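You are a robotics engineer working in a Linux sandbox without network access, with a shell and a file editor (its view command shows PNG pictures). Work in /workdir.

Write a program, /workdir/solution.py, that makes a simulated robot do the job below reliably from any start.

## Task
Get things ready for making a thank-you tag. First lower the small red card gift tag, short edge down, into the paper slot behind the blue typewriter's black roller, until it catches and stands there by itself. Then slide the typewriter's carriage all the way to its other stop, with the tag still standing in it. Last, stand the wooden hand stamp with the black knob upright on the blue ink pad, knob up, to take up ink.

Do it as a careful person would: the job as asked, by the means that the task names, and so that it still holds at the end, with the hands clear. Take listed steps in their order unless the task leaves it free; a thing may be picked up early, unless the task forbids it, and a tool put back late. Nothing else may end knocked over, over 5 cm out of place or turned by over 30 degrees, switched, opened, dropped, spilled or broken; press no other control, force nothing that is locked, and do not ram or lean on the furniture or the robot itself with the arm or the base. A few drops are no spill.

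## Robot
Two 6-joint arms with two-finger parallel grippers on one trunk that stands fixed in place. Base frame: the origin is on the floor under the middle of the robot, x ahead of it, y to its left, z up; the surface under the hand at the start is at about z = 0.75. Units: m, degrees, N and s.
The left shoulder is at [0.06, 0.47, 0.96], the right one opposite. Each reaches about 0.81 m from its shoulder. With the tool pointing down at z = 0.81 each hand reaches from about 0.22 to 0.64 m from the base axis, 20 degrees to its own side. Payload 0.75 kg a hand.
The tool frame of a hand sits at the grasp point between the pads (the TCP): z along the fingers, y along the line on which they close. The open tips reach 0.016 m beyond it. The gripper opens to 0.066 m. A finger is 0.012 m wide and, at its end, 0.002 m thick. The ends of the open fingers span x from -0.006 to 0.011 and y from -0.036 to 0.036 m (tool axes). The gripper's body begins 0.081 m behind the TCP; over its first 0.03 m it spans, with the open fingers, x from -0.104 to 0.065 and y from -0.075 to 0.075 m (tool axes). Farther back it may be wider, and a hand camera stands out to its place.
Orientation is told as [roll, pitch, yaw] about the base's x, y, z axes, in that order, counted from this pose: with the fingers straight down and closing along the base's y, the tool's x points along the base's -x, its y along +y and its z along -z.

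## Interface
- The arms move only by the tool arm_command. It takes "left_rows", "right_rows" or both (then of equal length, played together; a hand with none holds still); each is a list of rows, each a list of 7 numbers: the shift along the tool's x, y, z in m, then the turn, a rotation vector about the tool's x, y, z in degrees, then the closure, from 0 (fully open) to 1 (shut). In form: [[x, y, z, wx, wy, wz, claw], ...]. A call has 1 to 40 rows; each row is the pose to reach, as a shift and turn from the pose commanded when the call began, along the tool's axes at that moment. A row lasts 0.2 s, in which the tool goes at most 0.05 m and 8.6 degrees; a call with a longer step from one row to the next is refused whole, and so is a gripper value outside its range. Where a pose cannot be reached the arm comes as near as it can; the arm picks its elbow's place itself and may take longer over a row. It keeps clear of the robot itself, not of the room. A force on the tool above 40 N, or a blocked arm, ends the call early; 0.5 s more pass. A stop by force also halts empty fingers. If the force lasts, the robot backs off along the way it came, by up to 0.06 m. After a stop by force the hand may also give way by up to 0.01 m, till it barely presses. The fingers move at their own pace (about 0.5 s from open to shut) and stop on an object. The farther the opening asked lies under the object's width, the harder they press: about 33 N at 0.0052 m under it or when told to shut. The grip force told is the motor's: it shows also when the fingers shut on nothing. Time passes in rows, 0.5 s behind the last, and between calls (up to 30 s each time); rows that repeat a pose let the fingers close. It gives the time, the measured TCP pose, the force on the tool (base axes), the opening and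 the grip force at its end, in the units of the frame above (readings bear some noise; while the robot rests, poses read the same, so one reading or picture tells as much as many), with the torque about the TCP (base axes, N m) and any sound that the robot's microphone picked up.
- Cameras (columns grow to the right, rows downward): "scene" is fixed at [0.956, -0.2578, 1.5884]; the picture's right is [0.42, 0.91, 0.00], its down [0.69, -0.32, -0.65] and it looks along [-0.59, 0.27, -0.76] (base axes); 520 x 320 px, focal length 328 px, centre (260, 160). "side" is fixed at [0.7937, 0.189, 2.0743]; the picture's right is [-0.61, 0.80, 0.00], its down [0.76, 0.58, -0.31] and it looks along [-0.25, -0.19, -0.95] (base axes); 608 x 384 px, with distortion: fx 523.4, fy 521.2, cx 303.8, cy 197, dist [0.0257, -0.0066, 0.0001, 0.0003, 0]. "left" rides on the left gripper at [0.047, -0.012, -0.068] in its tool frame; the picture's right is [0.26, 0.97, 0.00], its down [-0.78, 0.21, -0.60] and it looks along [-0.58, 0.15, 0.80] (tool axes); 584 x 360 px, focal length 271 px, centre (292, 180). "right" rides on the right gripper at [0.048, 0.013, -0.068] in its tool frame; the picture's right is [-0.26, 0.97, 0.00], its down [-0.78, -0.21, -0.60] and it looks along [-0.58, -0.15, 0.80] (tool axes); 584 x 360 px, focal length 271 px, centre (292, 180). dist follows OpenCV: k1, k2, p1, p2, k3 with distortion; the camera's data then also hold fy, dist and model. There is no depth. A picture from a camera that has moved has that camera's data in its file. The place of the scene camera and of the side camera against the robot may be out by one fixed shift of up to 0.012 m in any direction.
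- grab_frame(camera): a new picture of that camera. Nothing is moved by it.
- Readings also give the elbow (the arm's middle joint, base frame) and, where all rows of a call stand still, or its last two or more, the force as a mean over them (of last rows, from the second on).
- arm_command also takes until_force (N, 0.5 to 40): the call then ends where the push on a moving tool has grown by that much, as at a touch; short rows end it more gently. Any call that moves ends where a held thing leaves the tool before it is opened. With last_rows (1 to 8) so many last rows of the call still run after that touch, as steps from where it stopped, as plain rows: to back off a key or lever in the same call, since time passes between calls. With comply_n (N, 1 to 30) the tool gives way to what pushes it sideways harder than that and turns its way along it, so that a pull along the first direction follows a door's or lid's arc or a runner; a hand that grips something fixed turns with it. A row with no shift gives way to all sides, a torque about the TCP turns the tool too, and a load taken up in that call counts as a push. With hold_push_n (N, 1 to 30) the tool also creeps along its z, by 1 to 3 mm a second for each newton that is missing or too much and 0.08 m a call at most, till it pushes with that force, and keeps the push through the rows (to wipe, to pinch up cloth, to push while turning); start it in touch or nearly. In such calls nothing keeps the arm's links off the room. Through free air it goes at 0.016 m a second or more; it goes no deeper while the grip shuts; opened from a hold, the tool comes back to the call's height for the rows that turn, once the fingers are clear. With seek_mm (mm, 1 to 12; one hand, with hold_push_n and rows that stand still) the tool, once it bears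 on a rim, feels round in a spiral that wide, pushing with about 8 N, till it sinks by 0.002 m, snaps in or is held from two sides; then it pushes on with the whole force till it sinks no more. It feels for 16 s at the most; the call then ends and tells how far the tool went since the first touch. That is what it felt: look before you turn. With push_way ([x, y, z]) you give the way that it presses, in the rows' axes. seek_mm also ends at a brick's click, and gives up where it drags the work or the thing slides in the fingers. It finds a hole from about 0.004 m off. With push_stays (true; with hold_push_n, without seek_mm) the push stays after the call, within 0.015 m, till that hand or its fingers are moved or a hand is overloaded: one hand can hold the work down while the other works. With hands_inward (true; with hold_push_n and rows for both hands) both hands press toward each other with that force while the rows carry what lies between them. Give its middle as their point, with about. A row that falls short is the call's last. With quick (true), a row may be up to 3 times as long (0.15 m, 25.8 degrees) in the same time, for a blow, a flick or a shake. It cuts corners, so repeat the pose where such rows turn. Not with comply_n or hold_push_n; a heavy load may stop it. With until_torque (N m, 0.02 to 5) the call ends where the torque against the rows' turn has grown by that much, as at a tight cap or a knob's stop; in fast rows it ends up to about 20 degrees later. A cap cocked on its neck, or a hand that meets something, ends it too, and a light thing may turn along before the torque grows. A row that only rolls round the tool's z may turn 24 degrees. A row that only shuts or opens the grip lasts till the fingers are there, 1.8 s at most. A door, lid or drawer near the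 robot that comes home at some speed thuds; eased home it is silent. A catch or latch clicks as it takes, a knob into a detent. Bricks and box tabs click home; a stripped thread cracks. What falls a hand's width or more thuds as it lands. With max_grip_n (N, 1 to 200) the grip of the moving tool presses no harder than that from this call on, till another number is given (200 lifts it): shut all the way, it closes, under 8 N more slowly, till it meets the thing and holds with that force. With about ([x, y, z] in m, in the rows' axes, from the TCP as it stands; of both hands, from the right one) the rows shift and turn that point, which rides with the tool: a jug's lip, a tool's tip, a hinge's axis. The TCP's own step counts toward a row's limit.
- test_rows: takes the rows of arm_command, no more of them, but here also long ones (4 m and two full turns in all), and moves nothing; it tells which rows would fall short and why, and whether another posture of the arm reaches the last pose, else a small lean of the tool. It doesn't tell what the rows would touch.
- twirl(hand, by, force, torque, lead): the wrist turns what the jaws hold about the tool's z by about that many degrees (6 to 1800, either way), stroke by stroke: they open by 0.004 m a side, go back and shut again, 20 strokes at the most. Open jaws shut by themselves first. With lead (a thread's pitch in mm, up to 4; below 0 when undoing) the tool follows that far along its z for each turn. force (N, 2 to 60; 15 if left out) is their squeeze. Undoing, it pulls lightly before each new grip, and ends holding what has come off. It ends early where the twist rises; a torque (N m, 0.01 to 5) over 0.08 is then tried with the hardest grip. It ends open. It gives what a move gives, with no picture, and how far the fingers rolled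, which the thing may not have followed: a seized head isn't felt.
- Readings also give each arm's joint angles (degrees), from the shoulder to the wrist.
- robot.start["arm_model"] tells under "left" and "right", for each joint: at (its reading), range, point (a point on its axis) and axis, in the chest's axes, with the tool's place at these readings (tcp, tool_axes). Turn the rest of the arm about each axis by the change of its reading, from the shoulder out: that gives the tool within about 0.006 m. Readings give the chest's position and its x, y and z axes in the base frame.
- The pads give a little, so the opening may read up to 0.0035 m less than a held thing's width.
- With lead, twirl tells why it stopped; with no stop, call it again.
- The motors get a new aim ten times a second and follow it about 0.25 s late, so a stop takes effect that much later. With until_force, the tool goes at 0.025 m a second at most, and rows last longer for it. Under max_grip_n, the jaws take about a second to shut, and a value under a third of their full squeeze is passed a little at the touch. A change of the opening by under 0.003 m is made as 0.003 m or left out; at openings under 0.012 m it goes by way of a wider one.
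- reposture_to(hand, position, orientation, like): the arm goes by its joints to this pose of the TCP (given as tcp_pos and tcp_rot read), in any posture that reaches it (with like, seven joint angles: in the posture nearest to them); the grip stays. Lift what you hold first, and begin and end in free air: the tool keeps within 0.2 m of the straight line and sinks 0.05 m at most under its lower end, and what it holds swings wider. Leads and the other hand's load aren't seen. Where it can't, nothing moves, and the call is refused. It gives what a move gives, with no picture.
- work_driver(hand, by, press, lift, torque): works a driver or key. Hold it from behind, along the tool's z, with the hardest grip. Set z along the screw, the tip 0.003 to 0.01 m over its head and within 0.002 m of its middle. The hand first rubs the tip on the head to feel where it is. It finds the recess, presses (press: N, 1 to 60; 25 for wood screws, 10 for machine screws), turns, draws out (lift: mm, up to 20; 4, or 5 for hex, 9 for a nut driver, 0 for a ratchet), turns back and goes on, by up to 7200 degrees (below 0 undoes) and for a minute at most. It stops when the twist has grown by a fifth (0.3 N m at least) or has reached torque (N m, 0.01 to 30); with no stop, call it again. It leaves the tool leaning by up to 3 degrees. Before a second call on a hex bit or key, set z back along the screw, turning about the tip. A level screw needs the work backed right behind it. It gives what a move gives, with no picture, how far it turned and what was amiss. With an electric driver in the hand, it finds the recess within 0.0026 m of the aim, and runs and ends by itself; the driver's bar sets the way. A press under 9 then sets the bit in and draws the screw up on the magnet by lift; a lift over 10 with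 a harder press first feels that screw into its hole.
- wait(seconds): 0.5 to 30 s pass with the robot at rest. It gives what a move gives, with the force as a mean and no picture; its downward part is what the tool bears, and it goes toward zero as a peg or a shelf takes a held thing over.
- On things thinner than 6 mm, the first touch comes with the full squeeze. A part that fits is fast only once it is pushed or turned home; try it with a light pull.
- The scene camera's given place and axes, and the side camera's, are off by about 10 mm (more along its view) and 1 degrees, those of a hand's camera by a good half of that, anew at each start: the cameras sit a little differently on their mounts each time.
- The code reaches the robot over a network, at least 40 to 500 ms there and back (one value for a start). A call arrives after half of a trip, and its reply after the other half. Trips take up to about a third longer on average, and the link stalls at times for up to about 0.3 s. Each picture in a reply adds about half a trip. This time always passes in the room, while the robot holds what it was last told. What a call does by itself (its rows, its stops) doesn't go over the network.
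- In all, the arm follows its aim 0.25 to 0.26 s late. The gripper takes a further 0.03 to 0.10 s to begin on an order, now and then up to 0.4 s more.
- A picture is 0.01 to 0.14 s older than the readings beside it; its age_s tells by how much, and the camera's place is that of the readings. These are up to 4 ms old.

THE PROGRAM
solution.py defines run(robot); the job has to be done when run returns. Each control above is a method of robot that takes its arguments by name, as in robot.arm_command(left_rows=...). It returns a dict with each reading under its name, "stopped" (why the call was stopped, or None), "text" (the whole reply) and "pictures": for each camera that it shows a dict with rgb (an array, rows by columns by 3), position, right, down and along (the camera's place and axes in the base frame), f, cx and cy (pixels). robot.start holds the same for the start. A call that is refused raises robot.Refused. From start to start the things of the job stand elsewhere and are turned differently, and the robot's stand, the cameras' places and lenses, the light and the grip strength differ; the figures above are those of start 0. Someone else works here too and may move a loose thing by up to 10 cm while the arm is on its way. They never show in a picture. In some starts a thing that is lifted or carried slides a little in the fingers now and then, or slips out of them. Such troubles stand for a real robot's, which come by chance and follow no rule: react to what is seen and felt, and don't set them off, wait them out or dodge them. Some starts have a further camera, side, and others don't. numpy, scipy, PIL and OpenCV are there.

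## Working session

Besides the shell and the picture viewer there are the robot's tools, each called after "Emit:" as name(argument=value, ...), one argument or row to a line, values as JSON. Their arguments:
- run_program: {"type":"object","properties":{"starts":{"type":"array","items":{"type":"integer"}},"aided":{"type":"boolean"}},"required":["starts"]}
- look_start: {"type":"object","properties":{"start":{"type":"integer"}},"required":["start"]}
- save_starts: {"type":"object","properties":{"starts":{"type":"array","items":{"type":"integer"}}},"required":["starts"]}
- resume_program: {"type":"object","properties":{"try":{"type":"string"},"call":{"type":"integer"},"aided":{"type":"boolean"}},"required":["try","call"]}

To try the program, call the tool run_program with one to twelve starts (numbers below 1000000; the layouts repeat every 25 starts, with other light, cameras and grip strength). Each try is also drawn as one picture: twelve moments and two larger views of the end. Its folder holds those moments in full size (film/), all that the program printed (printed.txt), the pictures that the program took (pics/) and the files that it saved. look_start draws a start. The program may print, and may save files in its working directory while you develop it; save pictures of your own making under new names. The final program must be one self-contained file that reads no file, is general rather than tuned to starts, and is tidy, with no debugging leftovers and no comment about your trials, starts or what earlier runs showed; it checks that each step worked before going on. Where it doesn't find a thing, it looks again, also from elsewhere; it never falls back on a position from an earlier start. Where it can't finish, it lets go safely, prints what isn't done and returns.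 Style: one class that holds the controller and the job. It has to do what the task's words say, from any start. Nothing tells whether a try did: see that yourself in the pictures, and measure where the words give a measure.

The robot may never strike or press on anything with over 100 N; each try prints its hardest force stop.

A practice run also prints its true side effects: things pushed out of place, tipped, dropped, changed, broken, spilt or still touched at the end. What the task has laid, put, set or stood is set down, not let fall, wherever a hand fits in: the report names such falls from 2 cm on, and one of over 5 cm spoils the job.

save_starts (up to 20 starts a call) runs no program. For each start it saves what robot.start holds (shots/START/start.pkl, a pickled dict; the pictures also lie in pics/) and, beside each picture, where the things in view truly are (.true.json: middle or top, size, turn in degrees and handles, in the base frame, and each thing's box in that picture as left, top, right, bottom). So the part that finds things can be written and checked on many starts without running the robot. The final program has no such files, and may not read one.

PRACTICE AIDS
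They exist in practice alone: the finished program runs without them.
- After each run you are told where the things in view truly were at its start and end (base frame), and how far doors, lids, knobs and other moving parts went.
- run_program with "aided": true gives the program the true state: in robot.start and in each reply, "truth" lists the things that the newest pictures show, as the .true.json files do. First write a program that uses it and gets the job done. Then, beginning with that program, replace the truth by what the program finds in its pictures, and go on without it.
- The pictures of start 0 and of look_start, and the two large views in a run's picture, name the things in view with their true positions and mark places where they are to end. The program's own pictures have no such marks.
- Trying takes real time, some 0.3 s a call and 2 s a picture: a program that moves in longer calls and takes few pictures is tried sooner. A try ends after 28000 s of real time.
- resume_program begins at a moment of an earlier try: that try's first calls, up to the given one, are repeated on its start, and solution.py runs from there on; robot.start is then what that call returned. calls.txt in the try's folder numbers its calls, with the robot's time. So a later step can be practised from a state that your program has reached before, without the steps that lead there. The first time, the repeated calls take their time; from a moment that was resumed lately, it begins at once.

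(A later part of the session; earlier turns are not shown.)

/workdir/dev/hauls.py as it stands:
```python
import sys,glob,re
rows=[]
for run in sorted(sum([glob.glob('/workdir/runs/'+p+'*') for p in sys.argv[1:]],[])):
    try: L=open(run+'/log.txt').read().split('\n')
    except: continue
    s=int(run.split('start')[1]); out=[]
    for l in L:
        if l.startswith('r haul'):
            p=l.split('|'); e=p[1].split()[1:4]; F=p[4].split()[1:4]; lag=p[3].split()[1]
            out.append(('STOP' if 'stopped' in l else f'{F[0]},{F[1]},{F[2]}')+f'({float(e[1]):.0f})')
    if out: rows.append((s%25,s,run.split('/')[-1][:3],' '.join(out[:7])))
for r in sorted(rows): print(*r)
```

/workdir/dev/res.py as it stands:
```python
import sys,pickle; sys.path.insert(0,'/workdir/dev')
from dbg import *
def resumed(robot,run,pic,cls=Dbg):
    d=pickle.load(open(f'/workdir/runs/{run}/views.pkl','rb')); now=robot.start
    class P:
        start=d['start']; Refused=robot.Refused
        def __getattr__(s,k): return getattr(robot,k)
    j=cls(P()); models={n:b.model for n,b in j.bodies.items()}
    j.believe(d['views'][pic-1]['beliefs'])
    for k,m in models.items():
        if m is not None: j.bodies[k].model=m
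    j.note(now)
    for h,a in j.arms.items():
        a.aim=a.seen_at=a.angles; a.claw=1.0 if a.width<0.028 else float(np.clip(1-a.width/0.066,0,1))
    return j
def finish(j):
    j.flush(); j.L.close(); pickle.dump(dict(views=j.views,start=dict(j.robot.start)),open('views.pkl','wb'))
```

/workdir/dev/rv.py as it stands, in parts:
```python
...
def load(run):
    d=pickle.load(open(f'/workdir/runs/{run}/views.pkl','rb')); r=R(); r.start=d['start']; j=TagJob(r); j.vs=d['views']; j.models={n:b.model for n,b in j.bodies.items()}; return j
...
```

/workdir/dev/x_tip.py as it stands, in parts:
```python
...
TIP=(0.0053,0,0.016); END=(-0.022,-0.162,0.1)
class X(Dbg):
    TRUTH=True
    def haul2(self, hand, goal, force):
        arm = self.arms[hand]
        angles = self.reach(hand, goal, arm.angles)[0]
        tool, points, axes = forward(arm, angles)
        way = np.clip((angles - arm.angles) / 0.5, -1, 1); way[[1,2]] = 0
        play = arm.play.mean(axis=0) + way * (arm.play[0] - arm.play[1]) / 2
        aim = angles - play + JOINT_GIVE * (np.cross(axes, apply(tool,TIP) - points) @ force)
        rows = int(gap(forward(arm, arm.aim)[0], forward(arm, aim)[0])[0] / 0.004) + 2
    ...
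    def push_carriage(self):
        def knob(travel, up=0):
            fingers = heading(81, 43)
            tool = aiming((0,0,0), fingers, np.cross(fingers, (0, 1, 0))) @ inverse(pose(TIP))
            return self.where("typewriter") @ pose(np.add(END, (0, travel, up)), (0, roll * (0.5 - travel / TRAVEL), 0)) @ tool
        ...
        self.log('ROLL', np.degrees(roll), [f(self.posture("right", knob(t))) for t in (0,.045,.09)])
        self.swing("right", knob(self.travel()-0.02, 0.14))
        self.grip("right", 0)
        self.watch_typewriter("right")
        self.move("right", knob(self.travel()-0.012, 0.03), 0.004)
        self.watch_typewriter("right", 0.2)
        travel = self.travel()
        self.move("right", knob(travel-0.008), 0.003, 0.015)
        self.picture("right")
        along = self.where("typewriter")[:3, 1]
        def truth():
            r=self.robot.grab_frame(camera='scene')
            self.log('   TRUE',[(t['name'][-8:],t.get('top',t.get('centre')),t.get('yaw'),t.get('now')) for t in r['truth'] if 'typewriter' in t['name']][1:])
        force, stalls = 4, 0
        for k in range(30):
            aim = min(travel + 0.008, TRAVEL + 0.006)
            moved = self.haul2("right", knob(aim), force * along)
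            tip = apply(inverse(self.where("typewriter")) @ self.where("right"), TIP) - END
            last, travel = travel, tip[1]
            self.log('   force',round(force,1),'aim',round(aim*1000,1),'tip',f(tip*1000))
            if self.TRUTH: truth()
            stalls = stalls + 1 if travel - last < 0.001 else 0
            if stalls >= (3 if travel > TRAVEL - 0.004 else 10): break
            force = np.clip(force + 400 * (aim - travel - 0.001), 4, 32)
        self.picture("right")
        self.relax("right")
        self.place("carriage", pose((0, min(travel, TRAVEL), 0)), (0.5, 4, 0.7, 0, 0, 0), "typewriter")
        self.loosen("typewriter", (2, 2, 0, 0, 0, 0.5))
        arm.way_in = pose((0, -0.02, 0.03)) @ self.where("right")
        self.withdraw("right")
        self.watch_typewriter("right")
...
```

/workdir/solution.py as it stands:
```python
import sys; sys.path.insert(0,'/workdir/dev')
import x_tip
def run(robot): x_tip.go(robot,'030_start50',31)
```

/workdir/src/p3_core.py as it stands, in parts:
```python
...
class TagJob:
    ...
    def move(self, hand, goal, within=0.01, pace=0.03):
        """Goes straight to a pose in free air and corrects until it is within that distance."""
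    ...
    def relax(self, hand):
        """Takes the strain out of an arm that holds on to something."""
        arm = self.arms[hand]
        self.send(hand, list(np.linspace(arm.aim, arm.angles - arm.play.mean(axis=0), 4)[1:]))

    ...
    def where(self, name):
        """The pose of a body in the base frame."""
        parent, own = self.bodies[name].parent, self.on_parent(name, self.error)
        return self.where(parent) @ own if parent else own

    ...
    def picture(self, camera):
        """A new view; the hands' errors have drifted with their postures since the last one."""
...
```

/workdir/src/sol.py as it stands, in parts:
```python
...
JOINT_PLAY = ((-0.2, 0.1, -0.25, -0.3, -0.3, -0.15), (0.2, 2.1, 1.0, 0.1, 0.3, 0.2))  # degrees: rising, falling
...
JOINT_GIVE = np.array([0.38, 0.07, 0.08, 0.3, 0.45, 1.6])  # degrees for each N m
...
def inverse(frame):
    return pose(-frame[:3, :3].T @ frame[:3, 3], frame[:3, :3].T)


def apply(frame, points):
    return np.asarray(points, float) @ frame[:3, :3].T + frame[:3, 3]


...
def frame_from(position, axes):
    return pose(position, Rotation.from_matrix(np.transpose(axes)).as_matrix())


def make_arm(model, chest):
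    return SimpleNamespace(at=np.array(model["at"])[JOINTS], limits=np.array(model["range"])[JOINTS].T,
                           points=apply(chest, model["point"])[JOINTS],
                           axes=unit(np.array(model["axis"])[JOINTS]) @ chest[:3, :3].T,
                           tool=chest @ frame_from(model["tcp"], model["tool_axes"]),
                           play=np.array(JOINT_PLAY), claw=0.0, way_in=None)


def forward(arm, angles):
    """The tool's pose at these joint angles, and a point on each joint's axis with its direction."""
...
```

View /tmp/m.jpg

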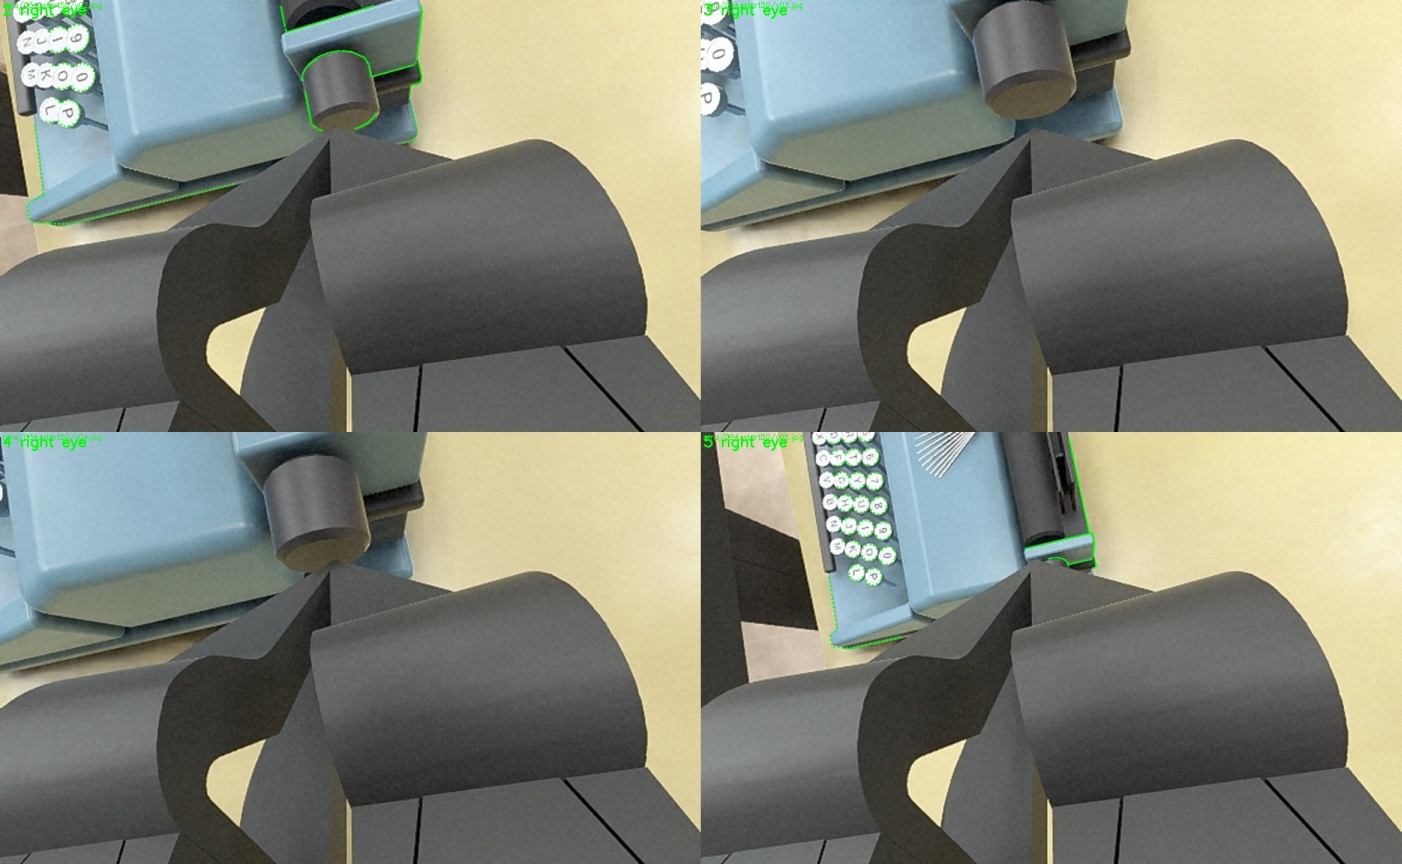

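```bash
cd /workdir && grep -n 'haul\|relax\|r grip' runs/030_start50/log.txt | cut -c1-200 | head -40; python3 dev/hauls.py 02 03 | cut -c1-170 | awk '!s[$2]++' | head -60; ls shots/0 shots/0/pics 2>/dev/null
```

```text
46:r grip 0.032 0.032 0.1 F    12    -3   -10 
57:r grip 0 0.001 32.7 F    -7    -0     9 
123:r grip 0.03 0.0304 0.0 F     2     1     0 
150:r grip 0.045 0.0454 0.1 F    16     3    -0 
159:r grip 0 0.0254 20.2 F     0    -2     5 
161:r haul   514  -177   853 | e   0.1 -26.5  -0.6 1.0 | q    17    32    95    54    46    67 | lag  0.00  0.00  0.00  0.00  0.00  0.00 | F    -0     2    -1 M -0.18 -0.40 -0.31 t 158 stopped in row 
162:r haul   514  -171   853 | e  -0.1  -4.9  -0.5 1.4 | q    21    33    93    54    43    70 | lag -3.04 -0.02  0.73 -2.28 -0.70  1.01 | F   -12   -22     1 M -0.48 -0.40 -0.54 t 162 
164:r haul   514  -144   853 | e  -0.1  -4.6  -0.7 1.3 | q    24    35    89    53    43    74 | lag  0.00  0.00  0.00  0.00  0.00  0.00 | F    -1    -1     0 M -0.14 -0.41 -0.33 t 166 stopped in row 
166:r haul   514  -117   853 | e  -0.3 -30.8  -0.7 1.8 | q    24    35    89    52    43    75 | lag  0.00  0.00  0.00  0.00  0.00  0.00 | F     6     3     1 M -0.19 -0.34 -0.32 t 168 stopped in row 
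168:r haul   514  -116   853 | e  -0.2 -31.6  -0.3 2.4 | q    24    35    88    50    43    77 | lag  0.00  0.00  0.00  0.00  0.00  0.00 | F     0     1     1 M -0.20 -0.37 -0.28 t 170 stopped in row 
170:r haul   514  -115   853 | e -12.6 -17.5  -8.6 4.1 | q    26    36    88    50    43    77 | lag  0.00  0.00  0.00  0.00  0.00  0.00 | F     0     2     1 M -0.19 -0.19 -0.14 t 173 stopped in row 
172:r haul   514  -113   853 | e -12.5 -18.5  -8.7 4.7 | q    26    36    88    49    43    78 | lag  0.00  0.00  0.00  0.00  0.00  0.00 | F     6     2     3 M -0.16 -0.15  0.04 t 175 stopped in row 
174:r haul   514  -113   853 | e -12.7 -17.3  -8.6 4.7 | q    27    36    88    49    43    78 | lag  0.00  0.00  0.00  0.00  0.00  0.00 | F     3     1     0 M -0.23 -0.14 -0.07 t 178 stopped in row 
176:r haul   514  -113   853 | e -12.5 -16.1  -8.6 4.9 | q    27    36    87    48    43    78 | lag  0.00  0.00  0.00  0.00  0.00  0.00 | F     5     2     2 M -0.20 -0.17 -0.05 t 180 stopped in row 
178:r haul   514  -113   853 | e -12.6 -11.8  -8.7 4.8 | q    27    37    87    49    43    78 | lag  0.00  0.00  0.00  0.00  0.00  0.00 | F     1     1     1 M -0.20 -0.16 -0.06 t 182 stopped in row 
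180:r haul   514  -113   853 | e -12.9 -10.8  -8.5 4.8 | q    27    37    87    48    43    79 | lag  0.00  0.00  0.00  0.00  0.00  0.00 | F     6     1     2 M -0.15 -0.09 -0.03 t 185 stopped in row 
182:r haul   514  -113   853 | e -12.9 -10.6  -8.5 5.0 | q    27    37    87    48    43    79 | lag  0.00  0.00  0.00  0.00  0.00  0.00 | F     4     2     2 M -0.20 -0.15 -0.05 t 187 stopped in row 
184:r haul   514  -113   853 | e -12.8  -7.6  -8.2 5.0 | q    28    37    86    48    43    79 | lag  0.00  0.00  0.00  0.00  0.00  0.00 | F     6     3     2 M -0.25  0.00  0.04 t 190 stopped in row 
185:r haul   514  -113   853 | e -13.5   7.5  -8.2 4.3 | q    29    38    85    50    42    78 | lag -3.37  0.88  0.58 -3.68  0.05  0.20 | F     3   -21    -4 M -0.77  0.28  0.66 t 194 
187:r haul   514  -111   853 | e -13.4   6.7  -8.3 4.1 | q    29    38    85    50    42    78 | lag  0.00  0.00  0.00  0.00  0.00  0.00 | F     0     1     0 M -0.21 -0.14 -0.07 t 196 stopped in row 
188:r relax   501  -105   845 | e  -0.1  -0.0   0.2 0.1 | q    29    38    85    50    42    78 | lag  0.05  1.36  0.53 -0.38  0.00  0.19 | F    -3     0   -10  t 197 
189:r grip 0.04 0.0402 0.1 F     3     1    -6 
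215:r grip 0.045 0.0452 0.1 F     2     1     1 
229:r grip 0 0.0256 19.0 F    10     6    -2 
230:r haul   499  -100   857 | e   0.4  -2.7  -0.4 0.9 | q    29    36    87    52    41    78 | lag -2.56  0.14  0.34 -1.48 -0.21  0.60 | F    -3   -19    10 M -0.30 -0.21 -0.17 t 252 
231:r haul   499   -98   857 | e   0.6  -3.2  -0.3 0.9 | q    29    36    86    52    41    78 | lag -2.62  0.12  0.37 -1.49 -0.16  0.56 | F     0   -19    11 M -0.23 -0.09 -0.02 t 253 
232:r haul   499   -97   857 | e   0.6  -3.6  -0.3 0.9 | q    29    36    86    52    41    78 | lag -2.66  0.09  0.42 -1.46 -0.15  0.49 | F    -1   -19    11 M -0.27 -0.09  0.06 t 255 
233:r relax   500  -101   857 | e   0.0  -0.4   0.0 0.0 | q    29    36    86    52    41    78 | lag -0.14  1.12  0.40 -0.01 -0.07 -0.13 | F     4     0     2  t 257 
234:r grip 0.04 0.0394 0.0 F     4     2     2 
291:l relax   670   213   817 | e  -0.2  -0.1  -0.0 0.2 | q    18    53    58    24    39   -37 | lag -0.00  1.38  0.27 -0.02  0.23 -0.04 | F   -12     3    -1  t 326 
0 50 030 STOP(-26) -12,-22,1(-5) STOP(-5) STOP(-31) STOP(-32) STOP(-18) STOP(-18)
1 1 023 -16,-29,5(-1) -16,-30,4(-3) -19,-31,3(-0) STOP(-2) -16,-34,-0(-4) -11,-30,1(-4)
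1 26 027 4,-14,3(-1) 0,-17,5(-2) 4,-12,4(0) 4,-12,3(-1) 7,-10,4(-0) STOP(-2)
1 51 030 2,-8,-0(1) 12,-5,0(2) 8,-8,1(1) 3,-11,3(-1)
2 27 027 0,-12,3(-0) 3,-11,4(-0) 7,-11,4(-1) 5,-10,3(-1) 1,-14,6(-2) -4,-20,7(-4)
2 52 030 1,-15,4(-1) -0,-14,4(-2) 1,-13,4(-1) 2,-13,5(-1) -0,-15,4(-2) STOP(-4)
3 28 027 0,-11,2(1) -1,-12,3(1) 6,-9,2(2) -2,-16,4(-0)
3 53 030 -2,-14,5(-2) 0,-14,6(-1) 3,-14,6(-1) 2,-14,6(-2) STOP(-3)
4 29 027 -4,-14,4(-0) 2,-10,3(1) 3,-11,5(1) 3,-12,4(-0) 4,-13,6(-2)
4 54 030 4,-9,3(1) 1,-10,3(1) 4,-9,4(1) 1,-11,4(-1)
5 30 027 -3,-12,4(1) -0,-11,6(1) 7,-9,5(1) 5,-13,8(-1)
5 55 030 5,-8,5(1) 8,-7,4(2) 8,-6,5(1) 4,-13,8(-1)
6 31 027 -5,-14,6(-2) -0,-14,8(-2) -2,-16,7(-3) STOP(-4) -3,-20,4(-3) STOP(-4) STOP(-4)
7 7 023 -8,-18,4(3) -8,-20,4(3) -9,-20,3(2) -19,-27,5(0) -19,-29,7(-1)
7 32 027 -9,-20,6(-3) -6,-20,6(-3) -0,-18,6(-2) 3,-15,6(-1) STOP(-3)
8 33 027 -5,-11,2(1) -1,-10,4(2) 2,-8,4(1) 4,-11,6(0) -1,-16,7(-2)
9 34 027 -5,-18,7(-5) -1,-18,4(-4) 5,-17,4(-2) 4,-18,5(-3) 4,-21,6(-4)
10 35 027 2,-13,2(-1) -3,-15,5(0) 4,-12,4(1) 0,-13,3(-0) 1,-17,5(-2)
11 36 027 STOP(-28) -10,-22,2(-4) 1,-19,1(-2) 3,-17,2(-1) STOP(-3) STOP(-4)
12 37 027 -12,-17,5(-0) -3,-15,5(1) -7,-19,6(-1) -5,-20,7(-2) STOP(-4) STOP(-4)
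14 14 023 -8,-16,3(5) -7,-18,2(5) -6,-18,2(4) -9,-22,6(2) -12,-26,5(1)
14 39 030 -4,-14,6(-1) 1,-13,7(-0) 3,-14,7(-1) 1,-14,7(-1) 1,-18,8(-3)
15 15 023 -18,-27,5(-4) -17,-28,4(-3) -18,-29,6(-3) -17,-30,6(-2) -18,-31,5(-3) -17,-32,6(-4) -17,-31,6(-4)
15 40 030 -5,-13,1(0) -4,-13,1(-0) -4,-13,2(1) -2,-12,3(-0) -4,-16,3(-2)
17 42 024 -11,-24,6(-2) -13,-26,7(-1) -13,-27,6(-1) -18,-30,7(-2) STOP(-4) -14,-31,2(-4)
18 18 024 STOP(-27) -22,-32,-3(0) STOP(-24) STOP(-10) STOP(-16) STOP(-13) STOP(-11)
18 43 026 -1,-12,4(0) 1,-12,5(-1) -2,-15,7(-1) STOP(-1) 8,-16,4(-3) 4,-14,4(-4)
19 19 024 -13,-23,7(-0) -14,-25,5(1) -13,-26,6(2) -15,-28,6(0) -21,-32,7(-2)
20 20 023 -13,-21,5(2) -11,-22,3(1) -11,-24,4(-1) -17,-29,6(-2) -15,-28,7(-4)
20 45 026 5,-9,4(1) 8,-8,4(1) 5,-9,5(-0) 7,-10,6(-1) 2,-14,9(-3) 2,-16,7(-4)
21 46 026 -2,-13,2(2) -3,-14,3(2) -2,-15,4(1) -5,-17,4(-0) STOP(-1) STOP(-3) STOP(-4)
22 47 026 1,-10,3(3) 0,-10,4(3) 8,-10,7(2) 4,-14,8(-0) -2,-17,9(-2)
23 23 024 -7,-17,4(6) -6,-18,2(5) -12,-21,1(4) -15,-24,3(2) -15,-26,4(0)
24 49 030 -6,-7,-1(5) -2,-7,0(5) 4,-6,1(4) -3,-12,3(2)
shots/0:
pics
start.pkl

shots/0/pics:
000_left.json
000_left.png
000_left.true.json
000_right.json
000_right.png
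000_right.true.json
000_scene.json
000_scene.png
000_scene.true.json
000_side.json
000_side.png
000_side.true.json
```

```bash
cd /workdir && sed -i 's/else 10): break/else 14): break/; s/force, stalls = 4, 0/force, stalls = 12, 0/; s/4, 32)$/4, 36)/' dev/x_tip.py && grep -n 'force' dev/x_tip.py | tail -5; grep -n "grip\|swing\|reposture" runs/030_start51/calls.txt | sed -n 1,5p; grep -n 'PIC.*push_carriage' runs/030_start5[0-5]/log.txt | head -20; sed -n 60,70p runs/030_start50/calls.txt | cut -c1-150
```

```text
11:        aim = angles - play + JOINT_GIVE * (np.cross(axes, apply(tool,TIP) - points) @ force)
37:        force, stalls = 12, 0
40:            moved = self.haul2("right", knob(aim), force * along)
43:            self.log('   force',round(force,1),'aim',round(aim*1000,1),'tip',f(tip*1000))
47:            force = np.clip(force + 400 * (aim - travel - 0.001), 4, 36)
1:1 2.1 s reposture_to
3:3 4.6 s reposture_to
7:7 18.4 s reposture_to
9:9 22.8 s reposture_to
11:11 26.2 s reposture_to
runs/030_start50/log.txt:151:PIC 31 right push_carriage
runs/030_start50/log.txt:155:PIC 32 right push_carriage
runs/030_start50/log.txt:194:PIC 33 right push_carriage
runs/030_start50/log.txt:197:PIC 34 right push_carriage
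runs/030_start50/log.txt:216:PIC 37 right push_carriage
runs/030_start50/log.txt:223:PIC 38 right push_carriage
runs/030_start50/log.txt:237:PIC 39 right push_carriage
runs/030_start51/log.txt:171:PIC 35 right push_carriage
runs/030_start51/log.txt:175:PIC 36 right push_carriage
runs/030_start51/log.txt:189:PIC 37 right push_carriage
runs/030_start52/log.txt:151:PIC 31 right push_carriage
runs/030_start52/log.txt:155:PIC 32 right push_carriage
runs/030_start52/log.txt:173:PIC 33 right push_carriage
runs/030_start53/log.txt:167:PIC 35 right push_carriage
runs/030_start53/log.txt:171:PIC 36 right push_carriage
runs/030_start53/log.txt:189:PIC 37 right push_carriage
runs/030_start54/log.txt:150:PIC 31 right push_carriage
runs/030_start54/log.txt:154:PIC 32 right push_carriage
runs/030_start54/log.txt:168:PIC 33 right push_carriage
runs/030_start55/log.txt:152:PIC 31 right push_carriage
60 109.0 s reposture_to
61 111.5 s reposture_to
62 111.8 s grab_frame
63 115.5 s reposture_to
64 115.8 s grab_frame
65 118.5 s reposture_to
66 118.7 s grab_frame
67 140.4 s reposture_to
68 141.9 s arm_command
69 142.1 s grab_frame
70 147.6 s arm_command
```

Emit:
resume_program(
  try="030_start50",
  call=66,
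  aided=true,
)

```text
start 50: the program ran to its end; ended at 164 s after 40 calls; force stops 0; side effects: typewriter carriage was not taken as far as it goes; picture: runs/035_start50/film.png
truly, at the start (base frame, m): gift tag middle [0.58, -0.33, 0.819], turned -90.0 degrees; typewriter paper slot top [0.536, -0.05, 0.833], turned -90.0 degrees; typewriter carriage middle [0.519, -0.048, 0.846], slid to 0.0 (shut 0.0, open 0.09); thanks stamp middle [0.274, 0.17, 0.784], turned 156.0 degrees; blue ink pad middle [0.665, 0.217, 0.757], turned 18.0 degrees; digit 8 key middle [0.378, -0.095, 0.819], slid to -0.0 (shut 0.0, open 0.009); digit 9 key middle [0.378, -0.117, 0.819], slid to -0.0 (shut 0.0, open 0.009); digit 7 key middle [0.378, -0.072, 0.819], slid to -0.0 (shut 0.0, open 0.009); letter i key middle [0.357, -0.106, 0.81], slid to -0.0 (shut 0.0, open 0.009); digit 0 key middle [0.378, -0.14, 0.819], slid to -0.0 (shut 0.0, open 0.009); letter u key middle [0.357, -0.084, 0.81], slid to -0.0 (shut 0.0, open 0.009); letter o key middle [0.357, -0.129, 0.81], slid to -0.0 (shut 0.0, open 0.009); digit 6 key middle [0.378, -0.05, 0.819], slid to -0.0 (shut 0.0, open 0.009); letter y key middle [0.357, -0.061, 0.81], slid to -0.0 (shut 0.0, open 0.009); letter p key middle [0.357, -0.151, 0.81], slid to -0.0 (shut 0.0, open 0.009); letter j key middle [0.336, -0.095, 0.801], slid to -0.0 (shut 0.0, open 0.009)
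truly, at the end (base frame, m): gift tag middle [0.534, -0.051, 0.883], turned -90.0 degrees; typewriter paper slot top [0.536, -0.046, 0.833], turned -90.0 degrees; typewriter carriage middle [0.519, -0.044, 0.846], slid to 0.004 (shut 0.0, open 0.09); thanks stamp middle [0.274, 0.17, 0.784], turned 156.0 degrees; blue ink pad middle [0.665, 0.217, 0.757], turned 18.0 degrees; gum arabic pot middle [0.58, -0.33, 0.784], turned -90.0 degrees; digit 1 key middle [0.378, 0.063, 0.819], slid to -0.0 (shut 0.0, open 0.009); digit 0 key middle [0.378, -0.14, 0.819], slid to -0.0 (shut 0.0, open 0.009); letter q key middle [0.357, 0.051, 0.81], slid to -0.0 (shut 0.0, open 0.009); letter a key middle [0.336, 0.04, 0.801], slid to -0.0 (shut 0.0, open 0.009); digit 9 key middle [0.378, -0.117, 0.819], slid to -0.0 (shut 0.0, open 0.009); digit 2 key middle [0.378, 0.04, 0.819], slid to -0.0 (shut 0.0, open 0.009); letter p key middle [0.357, -0.151, 0.81], slid to -0.0 (shut 0.0, open 0.009); letter z key middle [0.315, 0.029, 0.792], slid to -0.0 (shut 0.0, open 0.009); letter w key middle [0.357, 0.029, 0.81], slid to -0.0 (shut 0.0, open 0.009); letter s key middle [0.336, 0.018, 0.801], slid to -0.0 (shut 0.0, open 0.009)
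truly, parts that move: typewriter carriage slides from 0 (shut) to 90 (open) mm: 0 at the start, 0 to 4 on the way, 4 at the end; digit 8 key slides from 0 (shut) to 9 (open) mm: -0 at the start, -0 to -0 on the way, -0 at the end; digit 9 key slides from 0 (shut) to 9 (open) mm: -0 at the start, -0 to -0 on the way, -0 at the end; digit 7 key slides from 0 (shut) to 9 (open) mm: -0 at the start, -0 to -0 on the way, -0 at the end; letter i key slides from 0 (shut) to 9 (open) mm: -0 at the start, -0 to -0 on the way, -0 at the end; digit 0 key slides from 0 (shut) to 9 (open) mm: -0 at the start, -0 to -0 on the way, -0 at the end; letter u key slides from 0 (shut) to 9 (open) mm: -0 at the start, -0 to -0 on the way, -0 at the end; letter o key slides from 0 (shut) to 9 (open) mm: -0 at the start, -0 to -0 on the way, -0 at the end
```

```bash
cd /workdir && grep -v 'fit\|PIC' runs/035_start50/log.txt | cut -c1-200 | sed 's/r haul *[0-9]* *-[0-9]* *[0-9]* //; s/TRUE.*None, \(0.[0-9]*\)), (.pewriter., /T \1 /' | paste - - - | cut -c1-280 | head -40
```

```text
ROLL 11.604430606902046 [' 13.5  32.4  93.0  52.5  52.9  70.3', ' 19.4  32.3  93.7  55.8  44.7  68.4', ' 25.4  33.1  92.8  58.8  36.6  66.6']	r swing   513  -248  1000 | e  -0.8   0.3  -2.3 0.9 | q    11    22    82    43    72    88 | lag  0.20  0.24 -0.18 -0.59  0.23 -0.32 | F 
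r glide   513  -240   890 | e  -1.7   0.1  -0.1 0.5 | q    12    29    91    49    58    75 | lag -0.03 -0.11 -0.08 -0.83  0.30  0.72 | F     3     0     6  t 127 	r glide   513  -236   860 | e  -0.7   0.4  -1.2 0.3 | q    13    32    93    52    54    71 | lag -0.05 -0.05  0.23 
   force 12 aim 8.3 tip   2.7  -0.2  -3.8	   T 0.0003 [0.415, -0.05, 0.796], -90.0, None)]	| e   2.9  -7.7  -3.7 1.0 | q    14    33    93    51    51    71 | lag -3.34  1.28  0.64 -1.84 -0.76 -0.28 | F     9   -19    -1 M -0.20  0.09  0.06 t 137 
   force 15.0 aim 7.8 tip   3.1   0.0  -3.9	   T 0.0004 [0.415, -0.05, 0.796], -90.0, None)]	| e   1.6  -7.6  -3.9 1.0 | q    14    33    93    51    52    71 | lag -3.80  1.33  0.55 -2.22 -0.47  0.29 | F    -5   -24    -1 M  0.01 -0.06 -0.22 t 139 
   force 17.7 aim 8.0 tip   1.6   0.3  -4.2	   T 0.0005 [0.415, -0.05, 0.796], -90.0, None)]	| e   1.5  -7.8  -3.8 1.1 | q    14    33    93    51    52    71 | lag -4.24  1.32  0.51 -2.54 -0.32  0.05 | F     2   -25    -1 M -0.29  0.17  0.30 t 141 
   force 20.4 aim 8.3 tip   1.5   0.4  -4.1	   T 0.0006 [0.415, -0.05, 0.796], -90.0, None)]	| e   1.7  -7.6  -3.7 1.0 | q    14    33    93    51    52    71 | lag -4.72  1.34  0.53 -2.49 -0.42 -0.06 | F     0   -28    -0 M -0.23 -0.16 -0.05 t 143 
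   force 23.2 aim 8.4 tip   1.8   0.7  -4.0	   T 0.0008 [0.415, -0.05, 0.796], -90.0, None)]	| e   1.8  -7.6  -3.4 1.0 | q    14    33    93    51    52    71 | lag -5.17  1.31  0.53 -2.68 -0.44  0.45 | F    -3   -30    -1 M -0.18 -0.12 -0.04 t 145 
   force 25.8 aim 8.7 tip   1.8   1.0  -3.7	   T 0.0011 [0.415, -0.05, 0.796], -90.0, None)]	| e   1.8  -7.0  -2.9 0.8 | q    14    33    93    51    52    71 | lag -5.64  1.31  0.56 -2.45 -0.47  0.04 | F     2   -31    -1 M -0.17 -0.11 -0.04 t 147 
   force 28.5 aim 9.0 tip   1.9   1.9  -3.1	   T 0.0019 [0.415, -0.05, 0.796], -90.0, None)]	| e   2.4  -7.7  -2.9 0.9 | q    14    33    93    51    51    71 | lag -6.14  1.34  0.51 -2.61 -0.44  0.37 | F     9   -32    -0 M -0.25  0.16  0.45 t 149 
   force 30.9 aim 9.9 tip   2.5   2.1  -3.1	   T 0.0021 [0.415, -0.05, 0.796], -90.0, None)]	| e   2.8  -7.3  -2.3 0.6 | q    14    33    93    52    51    71 | lag -6.65  1.37  0.48 -2.42 -0.47 -0.04 | F     1   -36    -1 M -0.15 -0.11  0.00 t 150 
   force 33.7 aim 10.1 tip   2.8   2.8  -2.4	   T 0.0029 [0.415, -0.05, 0.796], -90.0, None)]	| e   2.9  -7.7  -2.2 0.6 | q    14    33    93    52    51    71 | lag -7.10  1.38  0.47 -2.56 -0.39  0.04 | F     1   -38    -0 M -0.23 -0.20 -0.13 t 152 
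   force 36.0 aim 10.8 tip   3.0   3.0  -2.3	   T 0.0031 [0.415, -0.05, 0.796], -90.0, None)]	| e   2.9  -7.7  -2.0 0.6 | q    14    32    93    52    51    71 | lag -7.09  1.32  0.54 -2.52 -0.48  0.09 | F     1   -36    -1 M -0.27 -0.17 -0.12 t 154 
   force 36.0 aim 11.0 tip   3.0   3.2  -2.1	   T 0.0033 [0.415, -0.05, 0.796], -90.0, None)]	| e   2.8  -7.8  -1.9 0.6 | q    14    32    93    52    51    71 | lag -7.11  1.30  0.55 -2.53 -0.48  0.11 | F     4   -38    -1 M -0.20 -0.04  0.06 t 156 
   force 36.0 aim 11.2 tip   2.9   3.3  -2.0	   T 0.0035 [0.415, -0.05, 0.796], -90.0, None)]	| e   2.8  -7.7  -1.8 0.6 | q    14    33    93    52    51    71 | lag -7.11  1.33  0.47 -2.58 -0.37  0.11 | F     5   -37    -0 M -0.20 -0.02  0.03 t 157 
   force 36.0 aim 11.3 tip   2.9   3.5  -1.9	   T 0.0037 [0.415, -0.05, 0.796], -90.0, None)]	| e   2.7  -7.7  -1.7 0.6 | q    14    32    93    52    51    71 | lag -7.10  1.31  0.48 -2.60 -0.31  0.15 | F     4   -37    -1 M -0.19 -0.04  0.06 t 159 
   force 36.0 aim 11.5 tip   2.8   3.7  -1.8	   T 0.0039 [0.415, -0.05, 0.796], -90.0, None)]	r relax   516  -225   858 | e   0.2  -0.6  -0.2 0.3 | q    14    32    93    52    51    70 | lag  0.01  1.03  0.56 -0.21 -0.14 -0.35 | F    -6    -1     0  t 161 
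r glide   516  -245   888 | e  -0.8  -0.1  -4.2 0.7 | q    12    29    93    49    56    72 | lag  0.21  2.67 -0.12 -0.14 -0.02 -0.01 | F    14     4    -7  t 162 	r glide   515  -245  1000 | e   1.4  -1.9   0.1 0.3 | q    12    21    83    42    69    87 | lag -0.03  2.46  0.97 
```

```bash
cd /workdir && cat > dev/at.py <<'E'
import sys,re
def at(run,word):
    L=open(f'/workdir/runs/{run}/log.txt').read().split('\n')
    pic=[int(l.split()[1]) for l in L if l.startswith('PIC') and word in l][0]
    calls=[int(l.split()[0]) for l in open(f'/workdir/runs/{run}/calls.txt') if 'grab_frame' in l]
    return calls[pic-2],pic
if __name__=='__main__':
    for r in sys.argv[2:]: print(r,at(r,sys.argv[1]))
E
python3 dev/at.py push_carriage 030_start50 030_start55 030_start49 030_start36 030_start52; python3 - <<'E'
import json
t=json.load(open('/workdir/shots/0/pics/000_scene.true.json'))
for x in (t if isinstance(t,list) else t.get('things',t)):
    if 'key' not in x['name']: print(x)
E
sed -i "s/030_start50',31/030_start55',31/" solution.py
```

```text
030_start50 (66, 31)
030_start55 (68, 31)
030_start49 (65, 31)
030_start36 (68, 31)
030_start52 (68, 31)
{'name': 'gift tag', 'centre': [0.58, -0.33, 0.819], 'size': [0.05, 0.1, 0.002], 'yaw': -90.0, 'tilt': 0, 'foot_top_z': [0.818, 0.819], 'box': [151, 236, 180, 278]}
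{'name': 'typewriter paper slot', 'top': [0.536, -0.05, 0.833], 'size': [0.146, 0.006], 'yaw': -90.0}
{'name': 'typewriter carriage', 'centre': [0.519, -0.048, 0.846], 'handles': [[0.412, 0.08, 0.874]], 'moves': 'slides', 'axis': [0.0, 1.0, 0.0], 'now': 0.0, 'shut_open': [0.0, 0.09], 'box': [201, 137, 315, 223]}
{'name': 'thanks stamp', 'centre': [0.274, 0.17, 0.784], 'size': [0.06, 0.03, 0.068], 'yaw': 156.0, 'tilt': 0, 'foot_top_z': [0.75, 0.818], 'box': [284, 115, 293, 137]}
{'name': 'blue ink pad', 'centre': [0.665, 0.217, 0.757], 'size': [0.1, 0.075, 0.015], 'yaw': 18.0, 'tilt': 0, 'foot_top_z': [0.75, 0.765], 'box': [346, 196, 389, 235]}
```

Emit:
resume_program(
  try="030_start55",
  call=68,
  aided=true,
)

```text
start 55: the program ran to its end; ended at 152 s after 44 calls; force stops 0; side effects: none; picture: runs/036_start55/film.png
truly, at the start (base frame, m): gift tag middle [0.53, -0.33, 0.819], turned -90.0 degrees; typewriter paper slot top [0.486, -0.05, 0.833], turned -90.0 degrees; typewriter carriage middle [0.469, -0.048, 0.846], slid to 0.0 (shut 0.0, open 0.09); thanks stamp middle [0.327, 0.297, 0.784], turned 152.0 degrees; blue ink pad middle [0.467, 0.386, 0.757], turned -17.0 degrees; digit 7 key middle [0.328, -0.073, 0.819], slid to -0.0 (shut 0.0, open 0.009); digit 6 key middle [0.328, -0.05, 0.819], slid to -0.0 (shut 0.0, open 0.009); digit 8 key middle [0.328, -0.095, 0.819], slid to -0.0 (shut 0.0, open 0.009); digit 5 key middle [0.328, -0.028, 0.819], slid to -0.0 (shut 0.0, open 0.009); digit 9 key middle [0.328, -0.118, 0.819], slid to -0.0 (shut 0.0, open 0.009); letter y key middle [0.307, -0.061, 0.81], slid to -0.0 (shut 0.0, open 0.009); letter u key middle [0.307, -0.084, 0.81], slid to -0.0 (shut 0.0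, open 0.009); digit 4 key middle [0.328, -0.005, 0.819], slid to -0.0 (shut 0.0, open 0.009); letter t key middle [0.307, -0.039, 0.81], slid to -0.0 (shut 0.0, open 0.009); digit 0 key middle [0.328, -0.14, 0.819], slid to -0.0 (shut 0.0, open 0.009); letter i key middle [0.307, -0.106, 0.81], slid to -0.0 (shut 0.0, open 0.009)
truly, at the end (base frame, m): gift tag middle [0.489, 0.037, 0.883], turned -90.0 degrees; typewriter paper slot top [0.486, 0.04, 0.833], turned -90.0 degrees; typewriter carriage middle [0.469, 0.042, 0.846], slid to 0.09 (shut 0.0, open 0.09); thanks stamp middle [0.327, 0.297, 0.784], turned 152.0 degrees; blue ink pad middle [0.467, 0.386, 0.757], turned -17.0 degrees; digit 0 key middle [0.328, -0.14, 0.819], slid to -0.0 (shut 0.0, open 0.009); digit 9 key middle [0.328, -0.118, 0.819], slid to -0.0 (shut 0.0, open 0.009); digit 8 key middle [0.328, -0.095, 0.819], slid to -0.0 (shut 0.0, open 0.009); digit 7 key middle [0.328, -0.073, 0.819], slid to -0.0 (shut 0.0, open 0.009); letter p key middle [0.307, -0.151, 0.81], slid to -0.0 (shut 0.0, open 0.009); typewriter middle [0.365, -0.05, 0.796], turned -90.0 degrees; letter o key middle [0.307, -0.129, 0.81], slid to -0.0 (shut 0.0, open 0.009); digit 6 key middle [0.328, -0.05, 0.819], slid to -0.0 (shut 0.0, open 0.009); letter i key middle [0.307, -0.106, 0.81], slid to -0.0 (shut 0.0, open 0.009); letter u key middle [0.307, -0.084, 0.81], slid to -0.0 (shut 0.0, open 0.009); digit 5 key middle [0.328, -0.028, 0.819], slid to -0.0 (shut 0.0, open 0.009)
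truly, parts that move: typewriter carriage slides from 0 (shut) to 90 (open) mm: 0 at the start, 0 to 90 on the way, 90 at the end; digit 7 key slides from 0 (shut) to 9 (open) mm: -0 at the start, -0 to -0 on the way, -0 at the end; digit 6 key slides from 0 (shut) to 9 (open) mm: -0 at the start, -0 to -0 on the way, -0 at the end; digit 8 key slides from 0 (shut) to 9 (open) mm: -0 at the start, -0 to -0 on the way, -0 at the end; digit 5 key slides from 0 (shut) to 9 (open) mm: -0 at the start, -0 to -0 on the way, -0 at the end; digit 9 key slides from 0 (shut) to 9 (open) mm: -0 at the start, -0 to -0 on the way, -0 at the end; letter y key slides from 0 (shut) to 9 (open) mm: -0 at the start, -0 to -0 on the way, -0 at the end; letter u key slides from 0 (shut) to 9 (open) mm: -0 at the start, -0 to -0 on the way, -0 at the end
```

```bash
cd /workdir && cat > dev/tl.sh <<'E'
grep 'haul\|force \|TRUE' $1/log.txt | grep -v TEXT | sed 's/r haul *[0-9]* *-\?[0-9]* *[0-9]* | e[^|]*| q[^|]*|//; s/TRUE.*None, \(-\?0.[0-9]*\)), (.pewriter., /T \1 /; s/, None)]//; s/stopped in.*/STOP/; s/  */ /g' | paste - - - | cut -c1-220
E
bash dev/tl.sh runs/036_start55
```

```text
 lag -2.06 1.80 0.02 -1.79 0.10 0.31 | F 8 -13 -2 M -0.11 0.18 0.39 t 123 	 force 12 aim 8.2 tip 0.7 7.3 -4.4	 T 0.0073 [0.365, -0.05, 0.796], -90.0
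 lag -2.12 1.84 0.06 -1.68 0.22 0.19 | F 8 -11 -2 M -0.07 0.19 0.30 t 125 	 force 12.0 aim 15.3 tip 0.4 14.2 -4.6	 T 0.0141 [0.365, -0.05, 0.796], -90.0
 lag -2.03 1.89 0.07 -1.47 -0.08 0.09 | F 13 -9 -2 M -0.08 0.12 0.41 t 126 	 force 12.0 aim 22.2 tip 1.0 21.7 -4.9	 T 0.0215 [0.365, -0.05, 0.796], -90.0
 lag -2.07 1.87 0.23 -1.48 0.11 0.21 | F 4 -12 -4 M 0.12 0.24 0.16 t 128 	 force 11.8 aim 29.7 tip -0.2 28.7 -5.4	 T 0.0287 [0.365, -0.05, 0.796], -90.0
 lag -2.04 1.85 0.24 -1.54 -0.01 0.41 | F 9 -11 -4 M 0.00 0.23 0.29 t 130 	 force 11.8 aim 36.7 tip 0.0 35.7 -5.5	 T 0.0356 [0.365, -0.05, 0.796], -90.0
 lag -2.01 1.79 0.18 -1.67 -0.26 0.45 | F 12 -9 -3 M -0.11 0.24 0.37 t 131 	 force 11.8 aim 43.7 tip 1.1 42.7 -5.0	 T 0.0427 [0.365, -0.05, 0.796], -90.0
 lag -2.12 1.76 0.22 -1.25 0.18 0.05 | F 10 -11 -2 M -0.10 0.19 0.36 t 133 	 force 11.8 aim 50.7 tip 0.3 50.0 -4.0	 T 0.0497 [0.365, -0.05, 0.796], -90.0
 lag -2.18 1.59 0.37 -1.10 0.21 -0.04 | F 6 -11 -2 M -0.07 0.18 0.37 t 134 	 force 11.7 aim 58.0 tip 0.2 56.9 -3.0	 T 0.0568 [0.365, -0.05, 0.796], -90.0
 lag -2.09 1.51 0.38 -1.70 0.08 0.61 | F 2 -13 -1 M -0.05 0.20 0.34 t 136 	 force 11.7 aim 64.9 tip -0.2 63.5 -3.4	 T 0.0635 [0.365, -0.05, 0.796], -90.0
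 lag -2.09 1.34 0.49 -1.27 0.15 0.15 | F 3 -14 -0 M -0.14 0.14 0.38 t 138 	 force 11.9 aim 71.5 tip -0.6 70.8 -1.8	 T 0.0707 [0.365, -0.05, 0.796], -90.0
 lag -2.18 1.19 0.62 -0.83 0.20 -0.09 | F -0 -14 1 M -0.10 0.18 0.37 t 139 	 force 11.8 aim 78.8 tip -0.2 77.8 -0.4	 T 0.0777 [0.365, -0.05, 0.796], -90.0
 lag -2.14 0.99 0.77 -0.81 -0.09 -0.20 | F -2 -15 2 M -0.08 0.16 0.36 t 141 	 force 11.8 aim 85.8 tip 0.0 84.5 0.3	 T 0.0844 [0.365, -0.05, 0.796], -90.0
 lag -2.26 0.81 0.83 -0.97 -0.01 0.08 | F -4 -19 4 M -0.10 0.18 0.35 t 143 	 force 11.9 aim 92.5 tip 0.3 90.3 1.5	 T 0.09 [0.365, -0.05, 0.796], -90.0
 lag -2.81 0.71 0.97 -0.73 -0.08 -0.57 | F -1 -20 4 M -0.09 0.22 0.38 t 144 	 force 12.4 aim 96.0 tip 3.0 90.5 2.0	 T 0.09 [0.365, -0.05, 0.796], -90.0
 lag -2.96 0.78 0.92 -1.09 -0.82 -0.05 | F -1 -21 2 M 0.05 0.19 0.08 t 146 	 force 14.2 aim 96.0 tip 2.8 90.5 0.9	 T 0.09 [0.365, -0.05, 0.796], -90.0
 lag -3.17 0.77 0.97 -1.71 -0.96 0.39 | F -4 -25 3 M -0.21 -0.22 -0.36 t 147 	 force 16.0 aim 96.0 tip 2.0 90.7 0.7	 T 0.09 [0.365, -0.05, 0.796], -90.0
```

```bash
cd /workdir && cat > dev/t_force.py <<'E'
import sys,pickle; sys.path.insert(0,'/workdir/src')
from sol import *
def go(run):
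    st=pickle.load(open(f'/workdir/runs/{run}/views.pkl','rb'))['start']
    arm=make_arm(st['arm_model']['right'],frame_from(st['chest position'],st['chest axes']))
    first=True
    for l in open(f'/workdir/runs/{run}/log.txt'):
        if l.startswith('r haul') and 'stopped' not in l:
            p=l.split('|'); q=np.array(p[2].split()[1:],float); lag=np.array(p[3].split()[1:],float); F=p[4].split()[1:4]
            tool,pts,ax=forward(arm,q); J=np.cross(ax,apply(tool,(0.005,0,0.016))-pts)
            if first: print(run,(JOINT_GIVE[:,None]*J).round(3)); first=False
            A=JOINT_GIVE[:,None]*J; mid=np.mean(JOINT_PLAY,axis=0); w=1/np.array([.2,1.0,.6,.2,.3,.2])
            Fs=np.linalg.lstsq(A*w[:,None],(lag-mid)*w,rcond=None)[0]
            print(Fs.round(0),F,(lag-mid-A@Fs).round(1))
for r in sys.argv[1:]: go(r)
E
python3 dev/t_force.py 035_start50 036_start55 033_start50
```

```text
035_start50 [[-0.096  0.172  0.   ]
 [-0.008 -0.002 -0.035]
 [-0.026 -0.007 -0.023]
 [ 0.016  0.036  0.033]
 [-0.093  0.024  0.015]
 [ 0.008  0.     0.001]]
[ -9. -22. -22.] ['3', '-16', '1'] [ 0.  -0.6 -0.8 -0.1 -0.  -0. ]
[ -2. -21. -28.] ['9', '-19', '-1'] [ 0.  -0.9 -0.6 -0.1 -0.1 -0.3]
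[ -6. -26. -30.] ['-5', '-24', '-1'] [ 0.  -0.9 -0.8 -0.1  0.   0.3]
[-10. -30. -33.] ['2', '-25', '-1'] [ 0.  -1.1 -1.1 -0.1  0.   0.1]
[ -9. -32. -29.] ['0', '-28', '-0'] [ 0.  -0.9 -1.  -0.1 -0.   0. ]
[ -9. -35. -31.] ['-3', '-30', '-1'] [ 0.  -1.  -1.  -0.1  0.1  0.5]
[ -8. -38. -23.] ['2', '-31', '-1'] [ 0.  -0.7 -0.8 -0.1  0.   0.1]
[ -9. -41. -24.] ['9', '-32', '-0'] [ 0.  -0.8 -0.9 -0.1  0.1  0.4]
[-10. -44. -17.] ['1', '-36', '-1'] [ 0.  -0.5 -0.8 -0.1 -0.   0. ]
[-11. -47. -16.] ['1', '-38', '-0'] [ 0.  -0.5 -0.9 -0.1  0.   0.1]
[-10. -46. -17.] ['1', '-36', '-1'] [ 0.  -0.5 -0.8 -0.1  0.   0.1]
[-10. -46. -17.] ['4', '-38', '-1'] [ 0.  -0.6 -0.8 -0.1  0.   0.2]
[-12. -47. -16.] ['5', '-37', '-0'] [ 0.  -0.5 -0.9 -0.1  0.   0.2]
[-12. -47. -17.] ['4', '-37', '-1'] [ 0.  -0.6 -0.9 -0.1  0.   0.2]
036_start55 [[-0.098  0.153  0.   ]
 [-0.008 -0.002 -0.032]
 [-0.028 -0.009 -0.022]
 [ 0.017  0.033  0.029]
 [-0.091  0.029  0.018]
 [ 0.008 -0.     0.   ]]
[-11. -21. -23.] ['8', '-13', '-2'] [ 0.  -0.2 -1.4 -0.1  0.1  0.4]
[-12. -22. -18.] ['8', '-11', '-2'] [ 0.  -0.  -1.3 -0.1  0.1  0.3]
[ -8. -19. -19.] ['13', '-9', '-2'] [ 0.   0.  -1.2 -0.1  0.   0.1]
[-10. -21. -17.] ['4', '-12', '-4'] [ 0.   0.1 -1.  -0.1  0.1  0.3]
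[ -9. -20. -22.] ['9', '-11', '-4'] [ 0.  -0.1 -1.1 -0.1  0.1  0.5]
[ -6. -18. -30.] ['12', '-9', '-3'] [ 0.  -0.5 -1.3 -0.2  0.1  0.5]
[-11. -22. -12.] ['10', '-11', '-2'] [ 0.   0.1 -1.  -0.1  0.   0.1]
[-11. -23.  -7.] ['6', '-11', '-2'] [ 0.   0.1 -0.8 -0.1  0.   0. ]
[-10. -22. -28.] ['2', '-13', '-1'] [ 0.  -0.7 -1.3 -0.2  0.1  0.7]
[-11. -23. -15.] ['3', '-14', '-0'] [ 0.  -0.4 -0.8 -0.1  0.   0.2]
[-12. -24.   0.] ['-0', '-14', '1'] [ 0.  -0.1 -0.4 -0.  -0.  -0. ]
[ -9. -21.  -5.] ['-2', '-15', '2'] [ 0.  -0.4 -0.3 -0.  -0.  -0.2]
[-11. -24.  -7.] ['-4', '-19', '4'] [ 0.  -0.7 -0.3 -0.1 -0.   0.1]
[-13. -29.   3.] ['-1', '-20', '4'] [ 0.  -0.5 -0.1  0.  -0.1 -0.5]
[ -2. -21. -21.] ['-1', '-21', '2'] [ 0.  -1.2 -0.4 -0.1 -0.1 -0. ]
[ -1. -22. -41.] ['-4', '-25', '3'] [ 0.  -1.9 -0.9 -0.3 -0.   0.5]
033_start50 [[-0.104  0.175  0.   ]
 [-0.008 -0.002 -0.036]
 [-0.025 -0.007 -0.024]
 [ 0.013  0.036  0.034]
 [-0.094  0.021  0.012]
 [ 0.008 -0.     0.001]]
[-6. -8. -8.] ['-11', '-9', '-1'] [ 0.  -0.3 -0.3 -0.   0.   0.2]
[-15. -18.  -6.] ['3', '-13', '7'] [ 0.  -0.2 -0.7 -0.1 -0.  -0.1]
[-19. -26.  -9.] ['2', '-19', '9'] [ 0.  -0.4 -0.8 -0.1  0.   0.1]
[-16. -24. -15.] ['4', '-18', '8'] [ 0.  -0.6 -1.  -0.1  0.1  0.4]
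[-15. -26. -19.] ['4', '-19', '7'] [ 0.  -0.8 -1.  -0.1  0.1  0.7]
[-13. -26. -19.] ['-3', '-22', '4'] [ 0.  -0.8 -0.7 -0.1  0.1  0.5]
[-12. -28. -21.] ['-8', '-25', '2'] [ 0.  -0.8 -0.9 -0.1  0.1  0.6]
[ -7. -25. -32.] ['-6', '-24', '1'] [ 0.  -1.2 -1.1 -0.2  0.1  0.8]
[ -6. -26. -33.] ['1', '-25', '2'] [ 0.  -1.2 -1.1 -0.2  0.1  0.9]
[ -6. -28. -33.] ['3', '-24', '2'] [ 0.  -1.2 -1.1 -0.2  0.1  0.9]
```

```bash
cd /workdir && python3 - <<'E'
s=open('dev/x_tip.py').read()
a=s.index("        force, stalls = 12, 0"); b=s.index('        self.picture("right")\n        self.relax')
s=s[:a]+'''        for lead,force in self.PLAN:
            if lead is None:
                self.relax("right"); self.move("right", knob(travel-0.006, force), 0.003, 0.015); up=force; continue
            aim = travel + lead
            moved = self.haul2("right", knob(aim, up), force * along)
            tip = apply(inverse(self.where("typewriter")) @ self.where("right"), TIP) - END
            last, travel = travel, tip[1]
            self.log('   force',round(force,1),'aim',round(aim*1000,1),'tip',f(tip*1000))
            truth()
'''+s[b:]
s=s.replace("    TRUTH=True","    PLAN=[(None,0.004),(.004,2),(.008,5),(.012,7),(.016,10),(.02,10),(.02,12),(.02,15),(.02,18),(None,0.004),(.02,15),(.02,15),(.02,15),(None,0.0),(.008,24),(.008,24),(.008,24)]")
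open('dev/x_tip2.py','w').write(s)
E
sed -i "s/030_start55',31/030_start50',31/; s/x_tip/x_tip2/g" solution.py; cat solution.py
```

```text
import sys; sys.path.insert(0,'/workdir/dev')
import x_tip2
def run(robot): x_tip2.go(robot,'030_start50',31)
```

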